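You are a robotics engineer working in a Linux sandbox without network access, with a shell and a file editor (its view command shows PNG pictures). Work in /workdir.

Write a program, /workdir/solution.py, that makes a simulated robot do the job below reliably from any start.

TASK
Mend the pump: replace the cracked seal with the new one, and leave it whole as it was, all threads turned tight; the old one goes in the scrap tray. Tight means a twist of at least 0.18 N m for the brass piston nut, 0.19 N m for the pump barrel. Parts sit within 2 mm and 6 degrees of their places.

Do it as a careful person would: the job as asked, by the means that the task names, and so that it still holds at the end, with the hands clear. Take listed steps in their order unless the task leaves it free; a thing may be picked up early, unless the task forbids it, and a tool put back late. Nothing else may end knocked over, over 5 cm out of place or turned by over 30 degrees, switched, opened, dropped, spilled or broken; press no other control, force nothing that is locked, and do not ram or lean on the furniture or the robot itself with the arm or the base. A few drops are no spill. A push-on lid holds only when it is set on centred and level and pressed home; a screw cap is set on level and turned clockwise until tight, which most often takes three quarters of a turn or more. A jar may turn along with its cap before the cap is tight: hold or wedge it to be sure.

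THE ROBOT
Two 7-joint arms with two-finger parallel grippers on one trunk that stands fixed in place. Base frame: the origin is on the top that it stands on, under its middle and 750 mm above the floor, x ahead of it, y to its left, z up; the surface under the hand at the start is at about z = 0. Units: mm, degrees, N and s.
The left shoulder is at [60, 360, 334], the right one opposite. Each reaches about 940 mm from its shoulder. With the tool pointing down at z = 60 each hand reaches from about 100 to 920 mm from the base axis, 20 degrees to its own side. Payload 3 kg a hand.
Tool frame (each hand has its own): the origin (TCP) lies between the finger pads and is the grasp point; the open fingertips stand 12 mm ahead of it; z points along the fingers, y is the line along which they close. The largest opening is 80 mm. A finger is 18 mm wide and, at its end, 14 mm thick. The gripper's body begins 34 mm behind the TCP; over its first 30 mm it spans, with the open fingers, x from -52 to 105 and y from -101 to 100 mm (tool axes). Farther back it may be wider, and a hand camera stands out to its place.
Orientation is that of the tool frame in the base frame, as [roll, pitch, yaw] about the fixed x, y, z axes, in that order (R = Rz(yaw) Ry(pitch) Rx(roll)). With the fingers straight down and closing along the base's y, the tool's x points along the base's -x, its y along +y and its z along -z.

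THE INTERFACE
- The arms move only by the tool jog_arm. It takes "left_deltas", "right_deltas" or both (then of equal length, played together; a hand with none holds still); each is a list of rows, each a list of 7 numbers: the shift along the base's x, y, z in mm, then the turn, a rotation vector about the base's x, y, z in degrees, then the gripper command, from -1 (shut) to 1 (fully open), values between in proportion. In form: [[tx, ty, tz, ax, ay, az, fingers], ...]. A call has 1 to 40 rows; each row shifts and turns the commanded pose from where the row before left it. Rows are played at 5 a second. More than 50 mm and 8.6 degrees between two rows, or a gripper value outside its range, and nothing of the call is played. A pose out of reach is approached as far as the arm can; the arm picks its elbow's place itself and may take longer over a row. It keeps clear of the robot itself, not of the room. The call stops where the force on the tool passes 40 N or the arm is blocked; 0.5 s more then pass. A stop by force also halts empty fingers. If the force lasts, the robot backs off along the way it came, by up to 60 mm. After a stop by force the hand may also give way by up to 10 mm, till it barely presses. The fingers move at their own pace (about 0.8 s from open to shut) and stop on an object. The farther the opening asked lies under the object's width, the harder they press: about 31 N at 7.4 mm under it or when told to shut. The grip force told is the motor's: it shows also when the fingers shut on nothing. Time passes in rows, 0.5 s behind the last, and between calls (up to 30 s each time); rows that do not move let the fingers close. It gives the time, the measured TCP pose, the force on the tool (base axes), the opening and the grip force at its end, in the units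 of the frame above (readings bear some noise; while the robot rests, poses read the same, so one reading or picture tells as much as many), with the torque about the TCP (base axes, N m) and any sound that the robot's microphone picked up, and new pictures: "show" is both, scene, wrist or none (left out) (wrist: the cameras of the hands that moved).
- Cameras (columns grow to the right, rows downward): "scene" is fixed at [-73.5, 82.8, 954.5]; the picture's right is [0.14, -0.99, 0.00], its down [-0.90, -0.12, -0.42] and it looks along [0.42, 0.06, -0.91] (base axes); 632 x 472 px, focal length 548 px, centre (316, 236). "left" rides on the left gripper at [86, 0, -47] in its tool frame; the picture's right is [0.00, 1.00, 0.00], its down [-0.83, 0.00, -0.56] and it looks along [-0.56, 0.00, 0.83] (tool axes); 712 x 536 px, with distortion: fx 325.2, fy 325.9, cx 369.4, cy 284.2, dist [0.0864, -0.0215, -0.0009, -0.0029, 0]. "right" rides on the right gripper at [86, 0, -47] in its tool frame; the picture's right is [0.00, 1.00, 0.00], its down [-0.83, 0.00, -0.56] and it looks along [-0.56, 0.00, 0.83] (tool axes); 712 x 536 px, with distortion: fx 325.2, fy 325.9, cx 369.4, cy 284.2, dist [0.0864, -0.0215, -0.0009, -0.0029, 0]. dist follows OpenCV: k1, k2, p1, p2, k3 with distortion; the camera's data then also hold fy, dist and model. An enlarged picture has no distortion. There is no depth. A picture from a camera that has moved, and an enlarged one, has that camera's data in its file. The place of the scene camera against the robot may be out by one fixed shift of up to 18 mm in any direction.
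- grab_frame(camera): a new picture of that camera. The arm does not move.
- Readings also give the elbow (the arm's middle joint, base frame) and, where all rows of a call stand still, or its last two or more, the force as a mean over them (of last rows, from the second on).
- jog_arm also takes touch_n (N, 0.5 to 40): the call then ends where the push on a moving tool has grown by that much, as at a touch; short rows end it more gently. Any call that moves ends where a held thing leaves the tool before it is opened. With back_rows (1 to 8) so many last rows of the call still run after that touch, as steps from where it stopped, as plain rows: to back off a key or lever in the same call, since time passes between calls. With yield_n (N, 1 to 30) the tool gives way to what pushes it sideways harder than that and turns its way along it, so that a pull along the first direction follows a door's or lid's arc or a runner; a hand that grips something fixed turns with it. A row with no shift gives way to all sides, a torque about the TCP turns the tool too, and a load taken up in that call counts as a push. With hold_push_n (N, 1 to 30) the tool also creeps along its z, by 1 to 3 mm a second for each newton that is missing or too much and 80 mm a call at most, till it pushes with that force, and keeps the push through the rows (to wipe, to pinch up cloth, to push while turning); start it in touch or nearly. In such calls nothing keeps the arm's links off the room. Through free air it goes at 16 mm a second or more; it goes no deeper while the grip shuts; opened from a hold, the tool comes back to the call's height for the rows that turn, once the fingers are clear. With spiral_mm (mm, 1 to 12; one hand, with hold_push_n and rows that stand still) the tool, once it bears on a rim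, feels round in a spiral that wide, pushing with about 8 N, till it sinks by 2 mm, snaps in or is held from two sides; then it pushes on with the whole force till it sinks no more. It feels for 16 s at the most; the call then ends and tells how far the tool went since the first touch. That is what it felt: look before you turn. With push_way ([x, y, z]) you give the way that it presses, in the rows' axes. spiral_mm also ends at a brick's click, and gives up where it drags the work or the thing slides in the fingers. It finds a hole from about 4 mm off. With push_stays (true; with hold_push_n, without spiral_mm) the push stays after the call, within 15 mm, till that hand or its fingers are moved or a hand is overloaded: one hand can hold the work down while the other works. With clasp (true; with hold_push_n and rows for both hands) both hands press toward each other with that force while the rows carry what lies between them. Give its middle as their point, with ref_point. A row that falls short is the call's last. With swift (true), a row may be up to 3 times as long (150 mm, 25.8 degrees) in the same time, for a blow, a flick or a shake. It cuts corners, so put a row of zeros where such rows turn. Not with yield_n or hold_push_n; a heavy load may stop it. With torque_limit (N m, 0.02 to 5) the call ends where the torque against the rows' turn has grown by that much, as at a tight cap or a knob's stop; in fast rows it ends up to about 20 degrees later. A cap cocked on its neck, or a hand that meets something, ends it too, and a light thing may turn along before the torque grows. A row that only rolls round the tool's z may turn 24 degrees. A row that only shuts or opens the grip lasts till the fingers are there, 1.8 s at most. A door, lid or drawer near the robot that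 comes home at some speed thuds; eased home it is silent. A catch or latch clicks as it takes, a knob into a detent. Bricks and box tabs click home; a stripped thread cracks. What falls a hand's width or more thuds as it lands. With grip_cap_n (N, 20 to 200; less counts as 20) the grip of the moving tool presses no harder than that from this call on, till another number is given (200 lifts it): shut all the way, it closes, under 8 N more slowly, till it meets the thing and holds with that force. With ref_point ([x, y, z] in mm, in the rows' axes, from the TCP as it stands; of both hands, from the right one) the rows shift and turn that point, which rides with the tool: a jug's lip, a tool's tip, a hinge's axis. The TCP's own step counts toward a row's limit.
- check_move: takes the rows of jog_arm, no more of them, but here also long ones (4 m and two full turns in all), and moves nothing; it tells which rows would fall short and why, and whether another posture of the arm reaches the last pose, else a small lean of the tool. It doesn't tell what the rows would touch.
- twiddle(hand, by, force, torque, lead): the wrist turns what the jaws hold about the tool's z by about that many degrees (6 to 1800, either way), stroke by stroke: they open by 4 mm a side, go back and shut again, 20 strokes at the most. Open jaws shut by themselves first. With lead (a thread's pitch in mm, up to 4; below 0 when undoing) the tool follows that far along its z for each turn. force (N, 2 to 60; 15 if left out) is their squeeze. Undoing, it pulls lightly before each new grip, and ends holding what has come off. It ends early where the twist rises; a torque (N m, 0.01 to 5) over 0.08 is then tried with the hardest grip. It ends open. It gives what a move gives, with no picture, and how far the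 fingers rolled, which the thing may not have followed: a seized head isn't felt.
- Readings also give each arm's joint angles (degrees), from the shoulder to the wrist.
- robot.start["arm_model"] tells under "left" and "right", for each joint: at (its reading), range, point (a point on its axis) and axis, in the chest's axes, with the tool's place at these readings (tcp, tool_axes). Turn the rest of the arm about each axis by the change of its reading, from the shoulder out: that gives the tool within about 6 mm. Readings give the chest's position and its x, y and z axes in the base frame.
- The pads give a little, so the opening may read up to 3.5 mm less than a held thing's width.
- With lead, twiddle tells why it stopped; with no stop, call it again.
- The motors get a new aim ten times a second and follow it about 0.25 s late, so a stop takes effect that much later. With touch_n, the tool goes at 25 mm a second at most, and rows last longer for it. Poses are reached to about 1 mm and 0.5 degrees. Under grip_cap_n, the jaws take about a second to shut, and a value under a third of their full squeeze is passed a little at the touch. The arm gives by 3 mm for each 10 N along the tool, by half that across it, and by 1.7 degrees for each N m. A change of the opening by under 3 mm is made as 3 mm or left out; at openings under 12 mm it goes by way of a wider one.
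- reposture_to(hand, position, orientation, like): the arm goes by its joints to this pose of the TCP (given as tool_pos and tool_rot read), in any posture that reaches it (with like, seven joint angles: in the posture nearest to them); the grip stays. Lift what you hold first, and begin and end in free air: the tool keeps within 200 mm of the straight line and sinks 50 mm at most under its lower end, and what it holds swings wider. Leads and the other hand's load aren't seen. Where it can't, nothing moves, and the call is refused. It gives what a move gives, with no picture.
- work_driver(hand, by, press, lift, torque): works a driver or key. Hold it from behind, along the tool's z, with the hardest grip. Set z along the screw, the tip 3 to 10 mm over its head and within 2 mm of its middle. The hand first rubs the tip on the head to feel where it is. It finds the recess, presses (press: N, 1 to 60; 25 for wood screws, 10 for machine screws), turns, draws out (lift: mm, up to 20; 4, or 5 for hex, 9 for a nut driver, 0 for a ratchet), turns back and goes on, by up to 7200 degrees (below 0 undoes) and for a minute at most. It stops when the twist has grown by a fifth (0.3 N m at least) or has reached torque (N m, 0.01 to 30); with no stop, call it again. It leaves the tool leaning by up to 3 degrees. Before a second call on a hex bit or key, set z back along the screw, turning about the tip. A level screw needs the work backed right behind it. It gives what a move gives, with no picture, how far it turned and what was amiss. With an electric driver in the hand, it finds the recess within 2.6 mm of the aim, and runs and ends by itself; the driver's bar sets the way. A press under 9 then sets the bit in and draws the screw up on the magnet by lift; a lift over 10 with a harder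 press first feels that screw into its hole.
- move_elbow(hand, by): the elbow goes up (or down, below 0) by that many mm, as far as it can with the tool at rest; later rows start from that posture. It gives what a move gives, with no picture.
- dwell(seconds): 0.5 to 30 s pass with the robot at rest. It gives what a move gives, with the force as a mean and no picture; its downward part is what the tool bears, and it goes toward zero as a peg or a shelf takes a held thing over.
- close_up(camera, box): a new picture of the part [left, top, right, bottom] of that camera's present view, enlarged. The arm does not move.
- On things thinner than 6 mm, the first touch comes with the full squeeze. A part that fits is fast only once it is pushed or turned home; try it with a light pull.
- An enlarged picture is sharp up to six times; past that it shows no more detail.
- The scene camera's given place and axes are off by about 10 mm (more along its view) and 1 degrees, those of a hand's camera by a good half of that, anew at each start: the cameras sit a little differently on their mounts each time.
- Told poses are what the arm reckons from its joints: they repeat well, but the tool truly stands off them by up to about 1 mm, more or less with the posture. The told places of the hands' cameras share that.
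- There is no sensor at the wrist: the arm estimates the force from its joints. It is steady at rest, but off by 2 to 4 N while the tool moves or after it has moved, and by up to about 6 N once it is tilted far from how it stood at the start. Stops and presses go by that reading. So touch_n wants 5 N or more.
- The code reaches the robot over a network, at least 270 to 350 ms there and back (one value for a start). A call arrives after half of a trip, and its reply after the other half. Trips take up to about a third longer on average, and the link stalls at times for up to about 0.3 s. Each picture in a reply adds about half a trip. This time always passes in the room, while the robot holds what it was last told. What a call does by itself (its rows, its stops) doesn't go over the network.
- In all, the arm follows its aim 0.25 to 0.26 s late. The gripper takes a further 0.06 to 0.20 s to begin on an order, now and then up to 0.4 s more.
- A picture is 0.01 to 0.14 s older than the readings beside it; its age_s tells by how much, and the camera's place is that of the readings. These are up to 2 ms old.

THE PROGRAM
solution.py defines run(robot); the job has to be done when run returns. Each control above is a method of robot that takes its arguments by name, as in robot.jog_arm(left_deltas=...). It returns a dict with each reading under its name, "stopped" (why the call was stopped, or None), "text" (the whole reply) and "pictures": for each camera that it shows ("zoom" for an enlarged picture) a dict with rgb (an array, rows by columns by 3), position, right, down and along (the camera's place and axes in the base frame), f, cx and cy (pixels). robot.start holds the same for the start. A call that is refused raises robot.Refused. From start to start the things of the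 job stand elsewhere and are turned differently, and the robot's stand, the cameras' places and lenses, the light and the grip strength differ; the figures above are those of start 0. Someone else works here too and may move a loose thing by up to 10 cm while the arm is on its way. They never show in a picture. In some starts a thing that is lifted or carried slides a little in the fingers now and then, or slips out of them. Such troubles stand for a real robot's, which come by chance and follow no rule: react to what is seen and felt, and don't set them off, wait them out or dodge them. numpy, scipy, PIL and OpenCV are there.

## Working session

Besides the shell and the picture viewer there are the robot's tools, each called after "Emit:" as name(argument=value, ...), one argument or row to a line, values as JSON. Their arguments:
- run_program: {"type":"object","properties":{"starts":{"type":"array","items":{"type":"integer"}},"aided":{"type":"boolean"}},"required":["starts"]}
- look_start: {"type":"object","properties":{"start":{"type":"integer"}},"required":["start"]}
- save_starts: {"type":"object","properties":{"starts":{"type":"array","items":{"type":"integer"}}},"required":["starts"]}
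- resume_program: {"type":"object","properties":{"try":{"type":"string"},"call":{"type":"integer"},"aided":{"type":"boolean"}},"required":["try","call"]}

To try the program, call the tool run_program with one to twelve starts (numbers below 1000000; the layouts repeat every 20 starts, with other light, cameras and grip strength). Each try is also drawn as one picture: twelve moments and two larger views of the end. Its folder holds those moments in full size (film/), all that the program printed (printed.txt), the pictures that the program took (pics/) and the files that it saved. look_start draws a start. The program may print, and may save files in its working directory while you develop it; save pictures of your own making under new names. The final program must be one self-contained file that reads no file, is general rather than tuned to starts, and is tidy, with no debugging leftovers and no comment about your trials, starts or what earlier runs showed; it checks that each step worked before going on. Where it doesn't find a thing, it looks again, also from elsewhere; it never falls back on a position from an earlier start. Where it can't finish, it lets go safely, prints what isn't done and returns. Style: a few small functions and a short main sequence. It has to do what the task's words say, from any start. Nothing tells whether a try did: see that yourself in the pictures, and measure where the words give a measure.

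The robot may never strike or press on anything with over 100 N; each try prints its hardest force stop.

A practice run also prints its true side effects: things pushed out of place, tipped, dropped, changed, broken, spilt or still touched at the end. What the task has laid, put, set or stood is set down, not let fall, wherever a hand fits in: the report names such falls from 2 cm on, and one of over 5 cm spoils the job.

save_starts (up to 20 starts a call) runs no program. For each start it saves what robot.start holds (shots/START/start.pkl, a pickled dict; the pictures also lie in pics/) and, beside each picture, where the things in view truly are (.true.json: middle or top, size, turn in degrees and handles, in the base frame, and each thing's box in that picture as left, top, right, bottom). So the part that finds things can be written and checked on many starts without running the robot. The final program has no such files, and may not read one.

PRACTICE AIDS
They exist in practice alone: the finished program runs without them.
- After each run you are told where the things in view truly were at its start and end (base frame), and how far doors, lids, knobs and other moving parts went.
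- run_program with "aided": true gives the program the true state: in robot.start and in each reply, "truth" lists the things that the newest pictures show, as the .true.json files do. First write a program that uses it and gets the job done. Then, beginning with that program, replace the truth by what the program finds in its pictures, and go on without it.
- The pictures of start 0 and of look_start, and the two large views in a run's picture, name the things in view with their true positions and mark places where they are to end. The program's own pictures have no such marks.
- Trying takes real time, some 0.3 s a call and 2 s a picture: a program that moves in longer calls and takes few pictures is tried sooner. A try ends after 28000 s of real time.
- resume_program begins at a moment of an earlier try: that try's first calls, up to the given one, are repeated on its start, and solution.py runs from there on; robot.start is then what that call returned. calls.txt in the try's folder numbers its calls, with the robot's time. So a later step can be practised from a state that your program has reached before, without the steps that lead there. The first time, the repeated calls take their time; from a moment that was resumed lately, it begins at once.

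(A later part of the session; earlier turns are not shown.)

```bash
cd /workdir && ls && ls dev tmp | head -80 && wc -l dev/core.py && sed -n 1,420p dev/core.py
```

```text
__pycache__
dev
lib.py
mont.py
pics
runs
shots
solution.py
start0
tmp
dev:
build.py
core.py
core_v0.py
core_v1.py
core_v2.py
core_v3.py
ctx.sh
debug.py
ed.py
fix1.npy
fix15.npy
fix18.npy
lg.sh
prof.py
prof2.py
t_dims.py
t_examine.py
t_fit.py
t_map.py
vis.py

tmp:
a.png
col.py
exp011.py
exp012.py
exp013.py
f1.png
f15.png
f18.png
hook_nut.py
hook_topple.py
log.txt
m.png
m0.png
m1.png
m12.png
m18.png
m2.png
m6.png
prof.py
sv.py
1134 dev/core.py
"""Mend the foot pump: swap its cracked seal for the new one and screw it together again.

Lengths are in mm and angles in degrees, in the robot's base frame. A part's place is that
of its foot, the middle of the end that it stands on.
"""
from dataclasses import dataclass
from itertools import accumulate, groupby, islice, product
from typing import NamedTuple

import cv2
import numpy as np
from scipy import ndimage
from scipy.optimize import least_squares, minimize
from scipy.spatial.transform import Rotation


# ---------------------------------------------------------------- the parts

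@dataclass(frozen=True)
class Part:
    """A turned part, told by (radius, height) pairs."""
    name: str
    colour: str
    profile: tuple       # its half section
    rings: tuple         # its circular edges
    walls: tuple         # its upright outer faces: (radius, from, to)
    rests: tuple         # how it may lie on the bench: (lean from upright, its middle's height)
    width: float         # across the place where it is gripped
    grip: float          # the TCP's height over its foot
    seat: float          # its foot's height in the whole pump
    pitch: float = 0.0
    thread: float = 0.0  # how far over its seat it rests when unscrewed
    tight: float = 0.0   # the least twist that counts as tight, N m
    squeeze: float = 0   # a grip that slips well before its thread is harmed, N

    @property
    def radius(self):
        return max(r for r, _ in self.profile)

    @property
    def height(self):
        return max(z for _, z in self.profile)

    @property
    def opening(self):
        """How wide the fingers open for it."""
        return 2 * self.radius + 14

    @property
    def hull(self):
        """Points on its surface."""
        return np.array([(r * np.cos(a), r * np.sin(a), z)
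                         for r, z in self.profile for a in np.radians(range(0, 360, 20))])


CUP = ((3.3, 0), (21.3, 0), (22, 1.1), (22.3, 11.7), (21, 14), (19.6, 14), (18.4, 3), (3.3, 3))
CUP_RINGS = ((22, 1.1), (22.3, 11.7), (21, 14), (19.6, 14), (3.3, 3), (3.3, 0))
CUP_RESTS = ((0, 7), (180, 7), (90, 22.2))
OLD = Part('cracked seal', 'grey', CUP, CUP_RINGS, (), CUP_RESTS, width=44, grip=14.5, seat=87)
NEW = Part('new seal', 'orange', CUP, CUP_RINGS, (), CUP_RESTS, width=44, grip=14.5, seat=87)
NUT = Part('nut', 'yellow',
           ((0, 0), (17, 0), (17, 2.7), (6, 2.7), (6, 15), (12.1, 15), (12.1, 26), (0, 26)),
           ((17.1, 0.5), (17.1, 2.8), (12.1, 15), (12.1, 26), (3.1, 26), (3.1, 0)), ((12.1, 15, 26),),
           ((0, 13), (180, 13), (102, 14.5)),
           width=24, grip=25, seat=90, pitch=1, thread=6, tight=0.18, squeeze=33)
BARREL = Part('barrel', 'blue',
              ((0, 0), (25.5, 0), (25.5, 93.5), (23, 96), (3, 96), (3, 108), (0, 108)),
              ((25.5, 0), (25.5, 93.5), (23, 96)), ((25.5, 0, 93.5),),
              ((0, 54), (90, 25.5)),
              width=51, grip=87, seat=30, pitch=2, thread=5.5, tight=0.19, squeeze=20)
STUD_TOP = 103
TRAY_FLOOR = 4
TRAY_SIZE = (100, 120)
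LOW_THINGS = 27          # the pump's frame and the tray are no higher than this
LEAFLET_TOP, LEAFLET_SLOPE = 270, 2.1
OVER_ALL = 300           # from this height on, the hand passes over the leaflet
ROUND_TRUNK = 230        # from this far ahead on, the hand turns clear of the trunk
SURE = 0.62              # a part counts as seen if this share of its outline shows
LIGHT_GRIP = 20          # N
TRIES = 8

# Bounds on log(red / green) and log(green / blue), less those of the bench's wood.
COLOURS = {'wood': ((-0.09, -0.14), (0.10, 0.16)),
           'blue': ((-3.0, -3.0), (-0.38, -0.5)),
           'orange': ((0.10, -0.02), (0.45, 1.0)),
           'yellow': ((-0.2, 0.18), (0.2, 3.0)),
           'grey': ((-0.45, -0.65), (-0.11, -0.17))}

CELL, LEVEL = 3.0, 5.0
GRID = np.dstack(np.meshgrid(np.arange(-90, 630, CELL), np.arange(-390, 390, CELL), 0.0, indexing='ij'))
UP = np.array([0.0, 0.0, 1.0])
UPRIGHT = Rotation.identity()
DOWNWARD = Rotation.from_euler('y', 180, degrees=True)


class Mishap(Exception):
    """A step went wrong and may be tried again."""


class Stuck(Exception):
    """The job can't go on."""


def unit(vectors):
    return vectors / np.linalg.norm(vectors, axis=-1, keepdims=True)


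def apart(a, b):
    """The level distance between places."""
    return np.linalg.norm(np.asarray(a)[..., :2] - np.asarray(b)[..., :2], axis=-1)


def at_height(place, z):
    return np.array([place[0], place[1], z], float)


def about(axis, angle):
    return Rotation.from_euler(axis, angle, degrees=True)


class Pose(NamedTuple):
    """The tool pointing down, then leaning away from its camera by tilt and turned by yaw."""
    place: np.ndarray
    yaw: float
    tilt: float = 0.0

    @property
    def turn(self):
        return about('z', self.yaw) * about('y', self.tilt) * DOWNWARD

    def at(self, z):
        return self._replace(place=at_height(self.place, z))

    def above(self, z):
        return self.at(max(self.place[2], z))

    def raised(self, by):
        return self._replace(place=self.place + by * UP)

    def ahead(self, x):
        return self._replace(place=np.maximum(self.place, (x, -np.inf, -np.inf)))


class Sighting(NamedTuple):
    """Where a part is, and the share of its outline that bore that out."""
    foot: np.ndarray
    lean: Rotation = UPRIGHT
    quality: float = 0.0

    @property
    def axis(self):
        return self.lean.apply(UP)

    @property
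    def angle(self):
        """How far the part leans from upright."""
        return np.degrees(np.arccos(np.clip(self.axis[2], -1, 1)))

    @property
    def fallen(self):
        return self.angle > 12


def best(sightings):
    return max(sightings, key=lambda sighting: sighting.quality)


def attitudes(part, angle, middle):
    """The part with its middle here, leaning by this angle in every direction."""
    step = 400 / max(part.height, 2 * part.radius) if angle % 180 else 360
    leans = (about('z', heading) * about('y', angle) for heading in np.arange(0, 360, step))
    return [Sighting(middle - lean.apply(part.height / 2 * UP), lean) for lean in leans]


def waypoints(poses, shift, turn):
    """Poses along straight lines through these, at most shift and turn apart."""
    path = []
    for a, b in zip(poses, poses[1:]):
        count = max(np.linalg.norm(b.place - a.place) / shift, np.hypot(b.yaw - a.yaw, b.tilt - a.tilt) / turn)
        for share in np.linspace(0, 1, int(count) + 2)[1:]:
            path.append(Pose(*(p + share * (q - p) for p, q in zip(a, b))))
    return path


# ---------------------------------------------------------------- pictures

def sample(image, pixels):
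    """The image's values at these pixels; zero outside it."""
    flat = pixels.reshape(-1, pixels.shape[-2], 2).astype(np.float32)
    values = cv2.remap(image, flat, None, cv2.INTER_LINEAR)
    return values.reshape(pixels.shape[:-1] + image.shape[2:])


class View:
    """A picture, with its camera's place put right by fix: a shift and a turn in its own axes."""

    def __init__(self, picture, fix):
        self.picture = picture
        told = np.array([picture['right'], picture['down'], picture['along']], float)
        self.origin = picture['position'] + fix[:3] @ told
        self.axes = Rotation.from_rotvec(fix[3:], degrees=True).as_matrix() @ told
        self.size = np.array(picture['rgb'].shape[1::-1])

    def local(self, points):
        return (points - self.origin) @ self.axes.T

    def pixels(self, points):
        lens, local = self.picture, self.local(points)
        x, y = np.moveaxis(local[..., :2] / np.maximum(local[..., 2:], 1), -1, 0)
        if 'dist' in lens:
            k1, k2, p1, p2, k3 = lens['dist']
            r2 = np.minimum(x * x + y * y, 3)
            bend = 1 + r2 * (k1 + r2 * (k2 + r2 * k3)) + 2 * p1 * y + 2 * p2 * x
            x, y = x * bend + p2 * r2, y * bend + p1 * r2
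        return np.stack([lens['cx'] + lens['f'] * x, lens['cy'] + lens.get('fy', lens['f']) * y], -1)

    def behind(self, point, z):
        """Where the line of sight through the point comes to height z."""
        return self.origin + (point - self.origin) * (z - self.origin[2]) / (point[2] - self.origin[2])

    def shows(self, points):
        pixels = self.pixels(points)
        return ((pixels > 2) & (pixels < self.size - 3)).all(-1)

    def shades(self, blur):
        """Log brightness, log(red / green) and log(green / blue)."""
        r, g, b = np.moveaxis(np.log(self.picture['rgb'].astype(np.float32) + 4), -1, 0)
        return cv2.GaussianBlur(np.dstack([(r + g + b) / 3, r - g, g - b]), (0, 0), blur)

    def slopes(self, blur):
        """The structure tensor (xx, xy, yy) of the shades."""
        shades = self.shades(blur)
        gx, gy = (cv2.Sobel(shades, -1, *way) * (blur / 8) for way in ((1, 0), (0, 1)))
        return np.dstack([(gx * gx).sum(-1), (gx * gy).sum(-1), (gy * gy).sum(-1)])

    def tints(self, height):
        """The colour ratios over the bench's grid, seen as if it lay at this height."""
        return sample(self.shades(1.0), self.pixels(GRID + height * UP))[..., 1:]

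    def mask(self, colour, wood, height):
        """The grid's cells that show this colour."""
        low, high = COLOURS[colour]
        tints = self.tints(height) - wood
        return ((tints > low) & (tints < high)).all(-1) & self.shows(GRID + height * UP)


def wood_tint(view):
    tints = view.tints(0)[apart(GRID, (200, 0)) < 220]
    return np.median(tints[tints[:, 1] > 0.22], axis=0)


def blobs(mask, least, most):
    """The grid's places in each patch of the mask whose area lies within these bounds."""
    labels, count = ndimage.label(ndimage.binary_opening(ndimage.binary_closing(mask)))
    patches = (GRID[labels == label] for label in range(1, count + 1))
    return [patch for patch in patches if least < len(patch) * CELL ** 2 < most]


def edges(part, eye):
    """Points and tangents of the part's edges that show from eye, all in the part's own frame."""
    points, tangents = [], []
    for r, z in part.rings:
        a = np.linspace(0, 2 * np.pi, int(24 + 2.5 * r), endpoint=False)
        points.append(np.c_[r * np.cos(a), r * np.sin(a), z + 0 * a])
        tangents.append(np.c_[-np.sin(a), np.cos(a), 0 * a])
    for (r, low, high), side in product(part.walls, (-1, 1)):
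        if np.hypot(*eye[:2]) > r:
            a = np.arctan2(eye[1], eye[0]) + side * np.arccos(r / np.hypot(*eye[:2]))
            rise = np.outer(np.arange(low, high, 3.0), UP)
            points.append(rise + [r * np.cos(a), r * np.sin(a), 0])
            tangents.append(0 * rise + UP)
    points, tangents = np.vstack(points), np.vstack(tangents)
    section = cv2.fillPoly(np.zeros((1200, 320), np.uint8), [np.int32(np.array(part.profile) * 10)], 1)
    section = cv2.erode(section, np.ones((5, 5)))
    rays = points[:, None] + unit(eye - points)[:, None] * np.arange(0.5, 110, 0.7)[:, None]
    hidden = sample(section, 10 * np.dstack([np.hypot(rays[..., 0], rays[..., 1]), rays[..., 2]])).any(1)
    return points[~hidden], tangents[~hidden]


class Outline:
    """A part's edges as they show near a guess, to be laid on a picture's slopes."""

    def __init__(self, view, slopes, part, guess):
        self.view, self.slopes, self.part = view, slopes, part
        self.foot, self.lean = foot, lean = guess.foot, guess.lean
        self.points, tangents = edges(part, lean.inv().apply(view.origin - foot))
        self.tangents = unit(view.pixels(foot + lean.apply(self.points + 0.1 * tangents))
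                             - view.pixels(foot + lean.apply(self.points)))

    def contrast(self, foot, lean):
        """How fast the picture changes across and along the edges."""
        pixels = self.view.pixels(foot[..., None, :] + lean.apply(self.points))
        (xx, xy, yy), (u, v) = np.moveaxis(sample(self.slopes, pixels), -1, 0), self.tangents.T
        along = np.maximum(xx * u * u + 2 * xy * u * v + yy * v * v, 0)
        return np.sqrt(np.maximum(xx + yy - along, 0)), np.sqrt(along)

    def worth(self, foot, lean):
        across, along = self.contrast(foot, lean)
        return (np.sqrt(across + 0.002) - np.sqrt(along + 0.002)).mean(-1)

    def search(self, span, step):
        """Go to the best place on a grid; give its worth."""
        counts = 2 * np.ceil(np.array(span) / step / (1, 1, 1.5)).astype(int) + 1
        feet = self.foot + np.array(list(product(*(np.linspace(-r, r, n) for r, n in zip(span, counts)))))
        worths = np.concatenate([self.worth(some, self.lean) for some in np.array_split(feet, len(feet) // 900 + 1)])
        self.foot = feet[worths.argmax()]
        return worths.max()

    def settle(self, free, step):
        """Go to the best place and lean close by; free tells which of three shifts and two turns may change."""
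        middle = self.part.height / 2 * UP

        def moved(values):
            change = np.zeros(5)
            change[free] = values
            lean = self.lean * Rotation.from_rotvec([*change[3:], 0], degrees=True)
            return self.foot + change[:3] + self.lean.apply(middle) - lean.apply(middle), lean

        simplex = np.vstack([np.zeros(free.sum()), np.eye(free.sum()) * step])
        self.foot, self.lean = moved(minimize(lambda values: -self.worth(*moved(values)), simplex[0],
                                              method='Nelder-Mead',
                                              options=dict(initial_simplex=simplex, xatol=0.03, fatol=1e-4)).x)

    def sighting(self):
        across, along = self.contrast(self.foot, self.lean)
        shown = self.view.shows(self.foot + self.lean.apply(self.points))
        quality = (across > 2 * along + 0.008)[shown].sum() / max(shown.sum(), 0.6 * len(shown))
        return Sighting(self.foot, self.lean, quality)


def fit(view, part, guesses, reach, may_lean=False):
    """Lay the part's outline on the picture's edges, within about reach (x, y, z) of one of the guesses."""
    free = np.r_[reach, may_lean, may_lean] > 0
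    scale = view.picture['f'] / view.local(guesses[0].foot + guesses[0].axis * part.height / 2)[2]
    for blur, span in ((0.8, reach), (0.35, np.minimum(reach, 3)), (0.2, np.zeros(3))):
        slopes = view.slopes(max(blur * scale, 1.2))
        outlines = [Outline(view, slopes, part, guess) for guess in guesses]
        outline = max(outlines, key=lambda outline: outline.search(span, 1.5 * blur))
        outline.settle(free, 1.5 * blur)
        guesses = [outline.sighting()]
    return guesses[0]


def camera_fix(pictures, foot):
    """The camera's true seat on its mount and the barrel's foot, from pictures of it on the pump."""
    fix, top = np.zeros(6), 96 * UP
    for reach in ((22, 22, 14), (4, 4, 4)):
        views = [View(picture, fix) for picture in pictures]
        sightings = [fit(view, BARREL, [Sighting(foot)], reach) for view in views]
        if min(sighting.quality for sighting in sightings) < SURE:
            raise Mishap('the barrel was not seen well')
        seen = [view.local(sighting.foot + top) for view, sighting in zip(views, sightings)]

        def misfit(values):
            errors = [values[:3] / 5, values[3:6] / 0.4]
            for picture, local in zip(pictures, seen):
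                error = View(picture, values[:6]).local(at_height(values[6:], BARREL.seat) + top) - local
                depth = error @ unit(local)
                errors += [(error - depth * unit(local)) / 0.3, [depth / 0.6]]
            return np.concatenate(errors)

        values = least_squares(misfit, np.r_[fix, foot[:2]]).x
        fix, foot = values[:6], at_height(values[6:], BARREL.seat)
    return fix, foot


# ---------------------------------------------------------------- an arm

class Arm:
    """One arm, with its hand and its hand's camera."""

    def __init__(self, robot, side):
        self.robot, self.side, self.reply = robot, side, robot.start
        self.sign = 1 if side == 'left' else -1
        self.shoulder = np.add(robot.start['arm_model'][side]['point'][0], robot.start['chest position'])
        self.lookout = Pose(np.array([290.0, 200 * self.sign, 400]), -90 * self.sign)
        self.fingers = 1.0
        self.fix = np.zeros(6)   # how its camera sits off the told place
        self.wood = None         # the bench's tint in its pictures
        self.wide = None         # its last whole picture, with the tool's place and turn
        self.pump = None         # the pump's axis by its own reckoning

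    def reading(self, name):
        return np.array(self.reply[f'{self.side}_{name}'])

    @property
    def turn(self):
        return Rotation.from_euler('xyz', self.reading('tool_rot'), degrees=True)

    @property
    def pose(self):
        """The measured pose; the last joint tells how far round its yaw is wound."""
        place, (x, y, z) = self.reading('tool_pos'), self.turn.as_matrix().T
        yaw, tilt = np.degrees([np.arctan2(-y[0], y[1]), np.arctan2(x[2], -z[2])])
        wound = self.bearing(place) + self.sign * self.reading('joint angles')[6]
        return Pose(place, yaw + 360 * np.round((wound - yaw) / 360), tilt)

    def bearing(self, place):
        return np.degrees(np.arctan2(place[1] - self.shoulder[1], place[0] - self.shoulder[0]))

    def yaws(self, place):
        """The yaws that the wrist takes with ease over this place."""
        return self.bearing(place) - 55 * self.sign + np.linspace(-130, 130, 21)

    def near(self, place, z):
        """The nearest place at height z that isn't cramped against the shoulder."""
        outward = at_height(place - self.shoulder, 0)
        return at_height(place, z) + unit(outward) * max(340 - np.linalg.norm(outward), 0)

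    def rows(self, poses, shift=45, turn=7.5):
        """Rows that lead from where the tool is through the poses."""
        path = waypoints([self.pose, *poses], shift, turn)
        places = [self.pose.place] + [pose.place for pose in path]
        turns = [self.turn] + [pose.turn for pose in path]
        return [[*(q - p), *(b * a.inv()).as_rotvec(degrees=True), self.fingers]
                for p, q, a, b in zip(places, places[1:], turns, turns[1:])]

    def roll_rows(self, angle, step=23.5):
        count = int(abs(angle) / step) + 1
        return [[0, 0, 0, 0, 0, angle / count, self.fingers]] * count
```

```bash
cd /workdir && sed -n 420,790p dev/core.py
```

```text
        return [[0, 0, 0, 0, 0, angle / count, self.fingers]] * count

    def rise_rows(self, by, count=1):
        return [[0, 0, by / count, 0, 0, 0, self.fingers]] * count

    def finger_rows(self, width):
        self.fingers = min(width / 40 - 1, 1)
        return self.rise_rows(0)

    def jog(self, rows, **options):
        """Play the rows; where the hand is to feel its way, tell whether what it felt ended them."""
        rows, feels = np.array(rows, float).tolist(), options.keys() & {'touch_n', 'torque_limit', 'spiral_mm'}
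        for first in range(0, len(rows), 40):
            self.reply = self.robot.jog_arm(**{f'{self.side}_deltas': rows[first:first + 40]}, **options)
            stopped = self.reply['stopped'] or ('out of reach' in self.reply['text'] and 'the arm fell short')
            if stopped and feels and 'left the tool' not in stopped:
                return True
            if stopped:
                raise Mishap(stopped)
        return False

    def move(self, *poses):
        self.jog(self.rows(poses))

    def creep(self, z, force):
        """Go slowly up or down to this height; tell whether something bars the way."""
        stalls = 0
        while stalls < 2:
            way = z - self.pose.place[2]
            if not self.jog(self.rise_rows(way, int(abs(way) / 3.5) + 1), touch_n=force):
                return False
            stalls += abs(z - self.pose.place[2]) > abs(way) - 1.5
        return True

    def open(self, width):
        self.jog(self.finger_rows(width) + self.rise_rows(0, 2))

    def holds(self, part):
        return self.fingers < -0.9 and part.width - 4 < self.reading('width') < 2 * part.radius + 4

    def reaches(self, poses):
        rows = np.array(self.rows(poses, 200, 45)).tolist()
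        return 'every row is in reach' in self.robot.check_move(**{f'{self.side}_deltas': rows})['text']

    def park(self):
        """Up and out to its own side, where it is in nobody's way."""
        out = self.pose.ahead(ROUND_TRUNK)
        self.move(out, out.ahead(300).at(400)._replace(tilt=0),
                  self.lookout._replace(place=np.array([330.0, 520 * self.sign, 400])))

    def glance(self):
        """A whole picture of the hand's camera."""
        view = View(self.robot.grab_frame(camera=self.side)['pictures'][self.side], self.fix)
        self.wide = view, self.pose.place, self.turn
        if self.wood is None:
            self.wood = wood_tint(view)
        return view

    def close_up(self, points, margin):
        """An enlarged picture of these points and a margin round them; None if they are out of view."""
        view, place, turn = self.wide
        points = np.vstack([points + shift for shift in product((-margin, margin), repeat=3)])
        points = place + (turn * self.turn.inv()).apply(points - self.pose.place)
        if not view.shows(points.mean(0)):
            return None
        pixels = view.pixels(points)
        middle, half = (pixels.max(0) + pixels.min(0)) / 2, np.maximum(np.ptp(pixels, axis=0) / 2, (60, 45))
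        box = np.clip([middle - half, middle + half], 0, view.size).astype(int).ravel().tolist()
        return View(self.robot.close_up(camera=self.side, box=box)['pictures']['zoom'], self.fix)

    def inspect(self, part, guess, reach, may_lean=False):
        """The part as seen within reach of the guess, or None."""
        view = self.close_up(guess.foot + guess.lean.apply(part.hull), max(reach) + 3)
        seen = view and fit(view, part, [guess], reach, may_lean)
        if seen and seen.quality > SURE and (np.abs(seen.foot - guess.foot) < np.add(reach, 4)).all():
            return seen
        return None

    def examine(self, part, patch, floor):
        """The part, however it lies, at a patch of its colour and no higher up than on floor; or None."""
        view = self.close_up(patch, 0.7 * part.radius + 5)
        for rise in sorted({0, floor / 2}) if view else ():
            seen = best(fit(view, part, attitudes(part, angle, view.behind(patch.mean(0), z + rise)),
                            (12, 12, rise), rise or angle % 180) for angle, z in part.rests)
            if seen.quality > SURE:
                return seen
        return None


# ---------------------------------------------------------------- the bench

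def cells(points):
    return np.clip(np.round((points[..., :2] - GRID[0, 0, :2]) / CELL), 0, np.array(GRID.shape[:2]) - 1).astype(int)


def hand_points(opening):
    """Points on the fingers, the body, the camera and the wrist, in the tool's frame."""
    points = [(x, side * (opening / 2 + y), z) for x, side in product((-9, 9), (-1, 1))
              for y, z in ((0, 12), (14, 12), (20, -10), (26, -30))]
    points += [(x, y, z) for half, z in ((19, -34), (33, -62))
               for x, y in product((-half, 0, half), np.linspace(-101, 101, 15))]
    points += product((-52, -36), np.linspace(-32, 32, 5), (-34, -64))
    points += product(np.linspace(35, 108, 6), (-13, 13), (-34, -64))
    points += product((-48, 48), (-30, 30), (-100, -140))
    points += [(side * 88 + 55 * np.cos(a), y, -210 + 55 * np.sin(a))
               for side, y, a in product((-1, 1), (-45, 0, 45), np.radians(range(0, 360, 30)))]
    return np.array(points, float)


class Bench:
    """What has been seen of the bench and of the things on it."""

    def __init__(self):
        self.bare = np.zeros(GRID.shape[:2], bool)
        self.pump = None     # a place on its axis
        self.tray = None     # its rim's corners
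        self.parts = {}      # part: Sighting

    def on_pump(self, part):
        seen = self.parts[part]
        return apart(seen.foot, self.pump) < 5 and seen.foot[2] > LOW_THINGS - 2 and not seen.fallen

    def top(self, part):
        seen = self.parts[part]
        return seen.foot[2] + seen.lean.apply(part.hull)[:, 2].max()

    def pump_top(self):
        return max([STUD_TOP] + [self.top(part) for part in self.parts if self.on_pump(part)])

    def in_tray(self, part):
        corners = self.tray[:, :2].astype(np.float32)
        return cv2.pointPolygonTest(corners, self.parts[part].foot[:2].tolist(), True) > 15

    def note(self, view, wood):
        """Take in where this view shows bare wood."""
        self.bare |= ndimage.binary_opening(ndimage.binary_closing(view.mask('wood', wood, 0)), iterations=2)

    def under_tray(self):
        cover = np.zeros(self.bare.shape, np.uint8)
        if self.tray is not None:
            cv2.fillPoly(cover, [cells(self.tray)[:, ::-1].astype(np.int32)], 1)
        return cover > 0

    def heights(self):
        """How high the things stand over each cell, but for the pump's parts.

        What is wide and stands behind the pump is the leaflet, which leans back.
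        """
        tray = self.under_tray()
        behind = ~self.bare & ~tray & (GRID[..., 0] > self.pump[0] + 50)
        leaflet = np.logical_or.accumulate(ndimage.binary_opening(behind, np.ones((25, 25))))
        low = (~self.bare | tray) & ~ndimage.binary_erosion(tray, iterations=2)
        return np.clip(LEAFLET_SLOPE * CELL * leaflet.cumsum(0), LOW_THINGS * low, LEAFLET_TOP)

    def room(self, aim=None):
        """For each level and cell, how far it is to the nearest thing but the one that stands at aim."""
        heights = self.heights()
        things = [(self.pump[None], BARREL.radius, self.pump_top())]
        things += [(seen.foot + np.outer(np.linspace(0, part.height, 6), seen.axis), part.radius, self.top(part))
                   for part, seen in self.parts.items() if not self.on_pump(part)]
        for spine, radius, top in things:
            aimed = aim is not None and apart(spine[0], aim) < 15
            heights[apart(GRID[:, :, None], spine).min(-1) < radius + 6 * aimed] = 0 if aimed else top
        return CELL * np.minimum([cv2.distanceTransform((heights <= level).astype(np.uint8), cv2.DIST_L2, 5)
                                  for level in np.arange(0, LEAFLET_TOP + LEVEL, LEVEL)], 100)

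    def free_spots(self, part, arms, shoulders):
        """Bare places to set the part down on, the handiest first."""
        room = self.room()
        others = [self.tray.mean(0)] + [seen.foot for other, seen in self.parts.items() if other is not part]
        wanted = [(room[0], part.radius + 35), (room[int(50 / LEVEL)], 110), (apart(GRID, (0, 0)), 210)]
        wanted += [(apart(GRID, other), 70 + 0.7 * part.height) for other in others]
        wanted += [(apart(GRID, shoulder), 240) for shoulder in shoulders] + [(GRID[..., 0], 150)]
        wanted += [(-np.abs(apart(GRID, arm.shoulder) - 500), -140) for arm in arms]
        cost = 0.5 * apart(GRID, self.pump) + 2 * sum(np.maximum(least - value, 0) for value, least in wanted)
        cost[(room[0] < part.radius + 18) | self.under_tray()] = np.inf
        while np.isfinite(cost).any():
            spot = GRID[np.unravel_index(cost.argmin(), cost.shape)]
            yield spot
            cost[apart(GRID, spot) < 40] = np.inf


def clearance(room, points, poses):
    """How near the hand's points come to anything in these poses."""
    points = np.vstack([pose.place + pose.turn.apply(points) for pose in poses])
    if points[:, 2].min() < -1:
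        return 0.0
    rows, columns = cells(points).T
    return room[np.clip(points[:, 2] // LEVEL, 0, len(room) - 1).astype(int), rows, columns].min()


# ---------------------------------------------------------------- handling things

class Hold(NamedTuple):
    """A part in the hand: its foot in the tool's frame, and the tool's tilt that sets it upright.

    Where it isn't held true, these are the point that is to meet the bench and the tilt to let go at.
    """
    part: Part
    foot: np.ndarray
    tilt: float
    true: bool = True

    def pose(self, foot, yaw):
        pose = Pose(foot, yaw, self.tilt)
        return pose._replace(place=foot - pose.turn.apply(self.foot))


def usual_hold(part, tilt=0.0):
    grip = part.grip + 0.1 * abs(tilt)
    return Hold(part, Pose(UP, 0, tilt).turn.inv().apply(-grip * UP), tilt)


def depth(points, tilt):
    """How far these points of the tool's frame reach below the TCP."""
    return -Pose(UP, 0, tilt).turn.apply(points)[:, 2].min()


def righting_grip(part, seen, tilt, sense):
    """For a fallen part: the hold that takes it at this tilt, the yaw for that, and the hold to let go in.

    In between the hand tilts in this sense, as far towards upright as the bench lets it.
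    """
    hand = hand_points(part.opening)
    yaw = np.degrees(np.arctan2(-sense * seen.axis[1], -sense * seen.axis[0]))
    pose = Pose(seen.foot + (part.grip - 5) * seen.axis, yaw, tilt).above(depth(hand, tilt) + 2)
    hull = pose.turn.inv().apply(seen.foot + seen.lean.apply(part.hull) - pose.place)
    turns = [seen.angle, *np.arange(min(seen.angle, 90), 70, -2), 0]
    ends = (tilt + sense * turn for turn in turns)
    end = next((end for end in ends if depth(hand, end) < depth(hull, end) + 10), tilt)
    turn = Pose(UP, 0, end).turn
    under = at_height(turn.apply(hull.mean(0)), -max(depth(hull, end), depth(hand, end) + 5))
    return (Hold(part, pose.turn.inv().apply(seen.foot - pose.place), tilt, False), yaw,
            Hold(part, turn.inv().apply(under), end, False))


class Fitter:
    """Both arms at the bench; one works while the other is parked."""

    def __init__(self, robot):
        self.arms = [Arm(robot, 'left'), Arm(robot, 'right')]
        self.bench = Bench()
        self.arm = self.main = self.hold = None

    def use(self, arm):
        if arm is not self.arm:
            for idle in [self.arm] if self.arm else self.arms:
                idle.park()
            self.arm = arm
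            arm.move(arm.lookout)
        return arm

    def turns(self):
        """The arms, the one at work first; while it holds something, that one alone."""
        return [self.arm] if self.hold else sorted(self.arms, key=lambda arm: arm is not self.arm)

    def over(self, pose):
        """The pose, lifted till the hand and its load pass over everything."""
        load = 0 if self.hold is None else np.linalg.norm(self.hold.foot)
        top = max([STUD_TOP] + [self.bench.top(part) for part in self.bench.parts])
        return pose.above(top + max(load, 14) + 12).above(150)

    def ways(self, pose, height):
        """Up to at least this height, across and down to the pose: straight, and round the trunk."""
        up, over = self.over(self.arm.pose).above(height), self.over(pose).above(height)
        yield [up, over, pose]
        if min(up.place[0], over.place[0]) < ROUND_TRUNK:
            yield [up, up.ahead(ROUND_TRUNK), over.ahead(ROUND_TRUNK), over, pose]

    def route(self, poses, opening, aim=None):
        """The roomiest way to one of the poses that the working arm can go with ease, or None."""
        room, points, yaw, options = self.bench.room(aim), hand_points(opening), self.arm.pose.yaw, []
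        for pose in poses:
            for height in (0, OVER_ALL):
                gaps = [(clearance(room, points, waypoints(way, 30, 30)), way) for way in self.ways(pose, height)]
                clear = [(0.02 * abs(pose.yaw - yaw) + len(way) + 0.1 * height - min(gap, 25), way)
                         for gap, way in gaps if gap > 2]
                if clear:
                    options += clear
                    break
        options.sort(key=lambda option: option[0])
        return next((way for spare, (_, way) in product((8, 0), options)
                     if self.arm.reaches(way + [way[-1].raised(-spare)])), None)

    def way_to(self, hold, foot, yaws=None):
        """A route that ends with the part at foot between the fingers, or None."""
        poses = [hold.pose(foot, yaw) for yaw in (self.arm.yaws(foot) if yaws is None else yaws)]
        return self.route(poses, hold.part.opening, foot)

    def free_spot(self, hold, arms):
        """A bare place, handy for these arms, that the working one can bring the part to; or None."""
        spots = self.bench.free_spots(hold.part, arms, [arm.shoulder for arm in self.arms])
        return next((spot for spot in islice(spots, 12) if self.way_to(hold, spot)), None)

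    # -- looking

    def glance(self):
        view = self.arm.glance()
        self.bench.note(view, self.arm.wood)
        return view

    def vantages(self, place):
        """Bring a camera over the place, from several sides, and then to one lookout after another."""
        for arm in self.turns():
            for spot, z in ((place, 170), (place, 280), (arm.lookout.place, 400), ((300, 0, 0), 330)):
                spot = self.use(arm).near(spot, z)
                poses = [Pose(spot, yaw) for yaw in arm.yaws(spot)[1::3]]
                while way := self.route(poses, 80):
                    arm.move(*way)
                    yield
                    poses = [pose for pose in poses if abs(pose.yaw - way[-1].yaw) > 100]

    def sightings(self, part):
        """Look where the part was, on the pump, and wherever its colour shows; each look gives it or None."""
        arm, bench = self.arm, self.bench
        if part in bench.parts:
            yield arm.inspect(part, bench.parts[part], (7, 7, 6 * bench.on_pump(part)), bench.parts[part].fallen)
        mounted = Sighting(at_height(bench.pump, part.seat + part.thread))
        if part is not NEW or OLD not in bench.parts or not bench.on_pump(OLD):
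            yield arm.inspect(part, mounted, (3, 3, 7))
        area = 4 * part.radius ** 2
        patches = blobs(self.glance().mask(part.colour, arm.wood, part.height / 2), 0.2 * area, 5 * area)
        heights = bench.heights()
        for patch in sorted(patches, key=lambda patch: apart(patch.mean(0), arm.pose.place)):
            floor = heights[tuple(cells(patch.mean(0)))]
            if floor < 80:
                yield arm.examine(part, patch + part.height / 2 * UP, min(floor, LOW_THINGS))
        if part is not NEW or OLD not in bench.parts or not bench.on_pump(OLD):
            yield arm.inspect(part, mounted._replace(foot=mounted.foot + 8 * UP), (12, 12, 12), True)

    def look_for(self, part):
        """Look for the part from where the hand is; tell whether it was seen."""
        seen = next(filter(None, self.sightings(part)), None)
        if seen:
            self.bench.parts[part] = seen
        return bool(seen)

    def locate(self, part):
        last = self.bench.parts.get(part, Sighting(self.arm.pose.place))
        if not any(self.look_for(part) for _ in self.vantages(last.foot)):
            raise Stuck(f'the {part.name} is nowhere to be seen')

    def look_for_tray(self):
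        for patch in blobs(self.glance().mask('yellow', self.arm.wood, 13), 7000, 20000):
            middle, sides, angle = cv2.minAreaRect(patch[:, :2].astype(np.float32))
            if np.abs(np.sort(sides) - TRAY_SIZE - 12).max() < 22:
                sides = TRAY_SIZE if sides[0] < sides[1] else TRAY_SIZE[::-1]
                self.bench.tray = np.c_[cv2.boxPoints((middle, sides, angle)), np.full(4, TRAY_FLOOR)]
                return True
        return False

    def locate_tray(self):
        last = self.arm.pose.place if self.bench.tray is None else self.bench.tray.mean(0)
        if not any(self.look_for_tray() for _ in self.vantages(last)):
            raise Stuck('the scrap tray is nowhere to be seen')

    def barrel_in_view(self):
        """The barrel's foot on the pump, roughly, as seen from high up."""
        arm = self.arm
        for aside in ((0, 0, 0), (0, -200 * arm.sign, 0), (60, 100 * arm.sign, 40)):
            arm.move(arm.lookout._replace(place=arm.lookout.place + aside))
            patches = blobs(arm.glance().mask('blue', arm.wood, BARREL.seat + 48), 1200, 16000)
            for patch in sorted(patches, key=len, reverse=True):
                seen = arm.inspect(BARREL, Sighting(at_height(patch.mean(0), BARREL.seat)), (24, 24, 14))
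                if seen:
                    return at_height(seen.foot, BARREL.seat)
        raise Stuck('the pump is nowhere to be seen')

    def calibrate(self, arm):
        """Find the pump, and from it how the arm's camera sits."""
        self.use(arm).glance()
```

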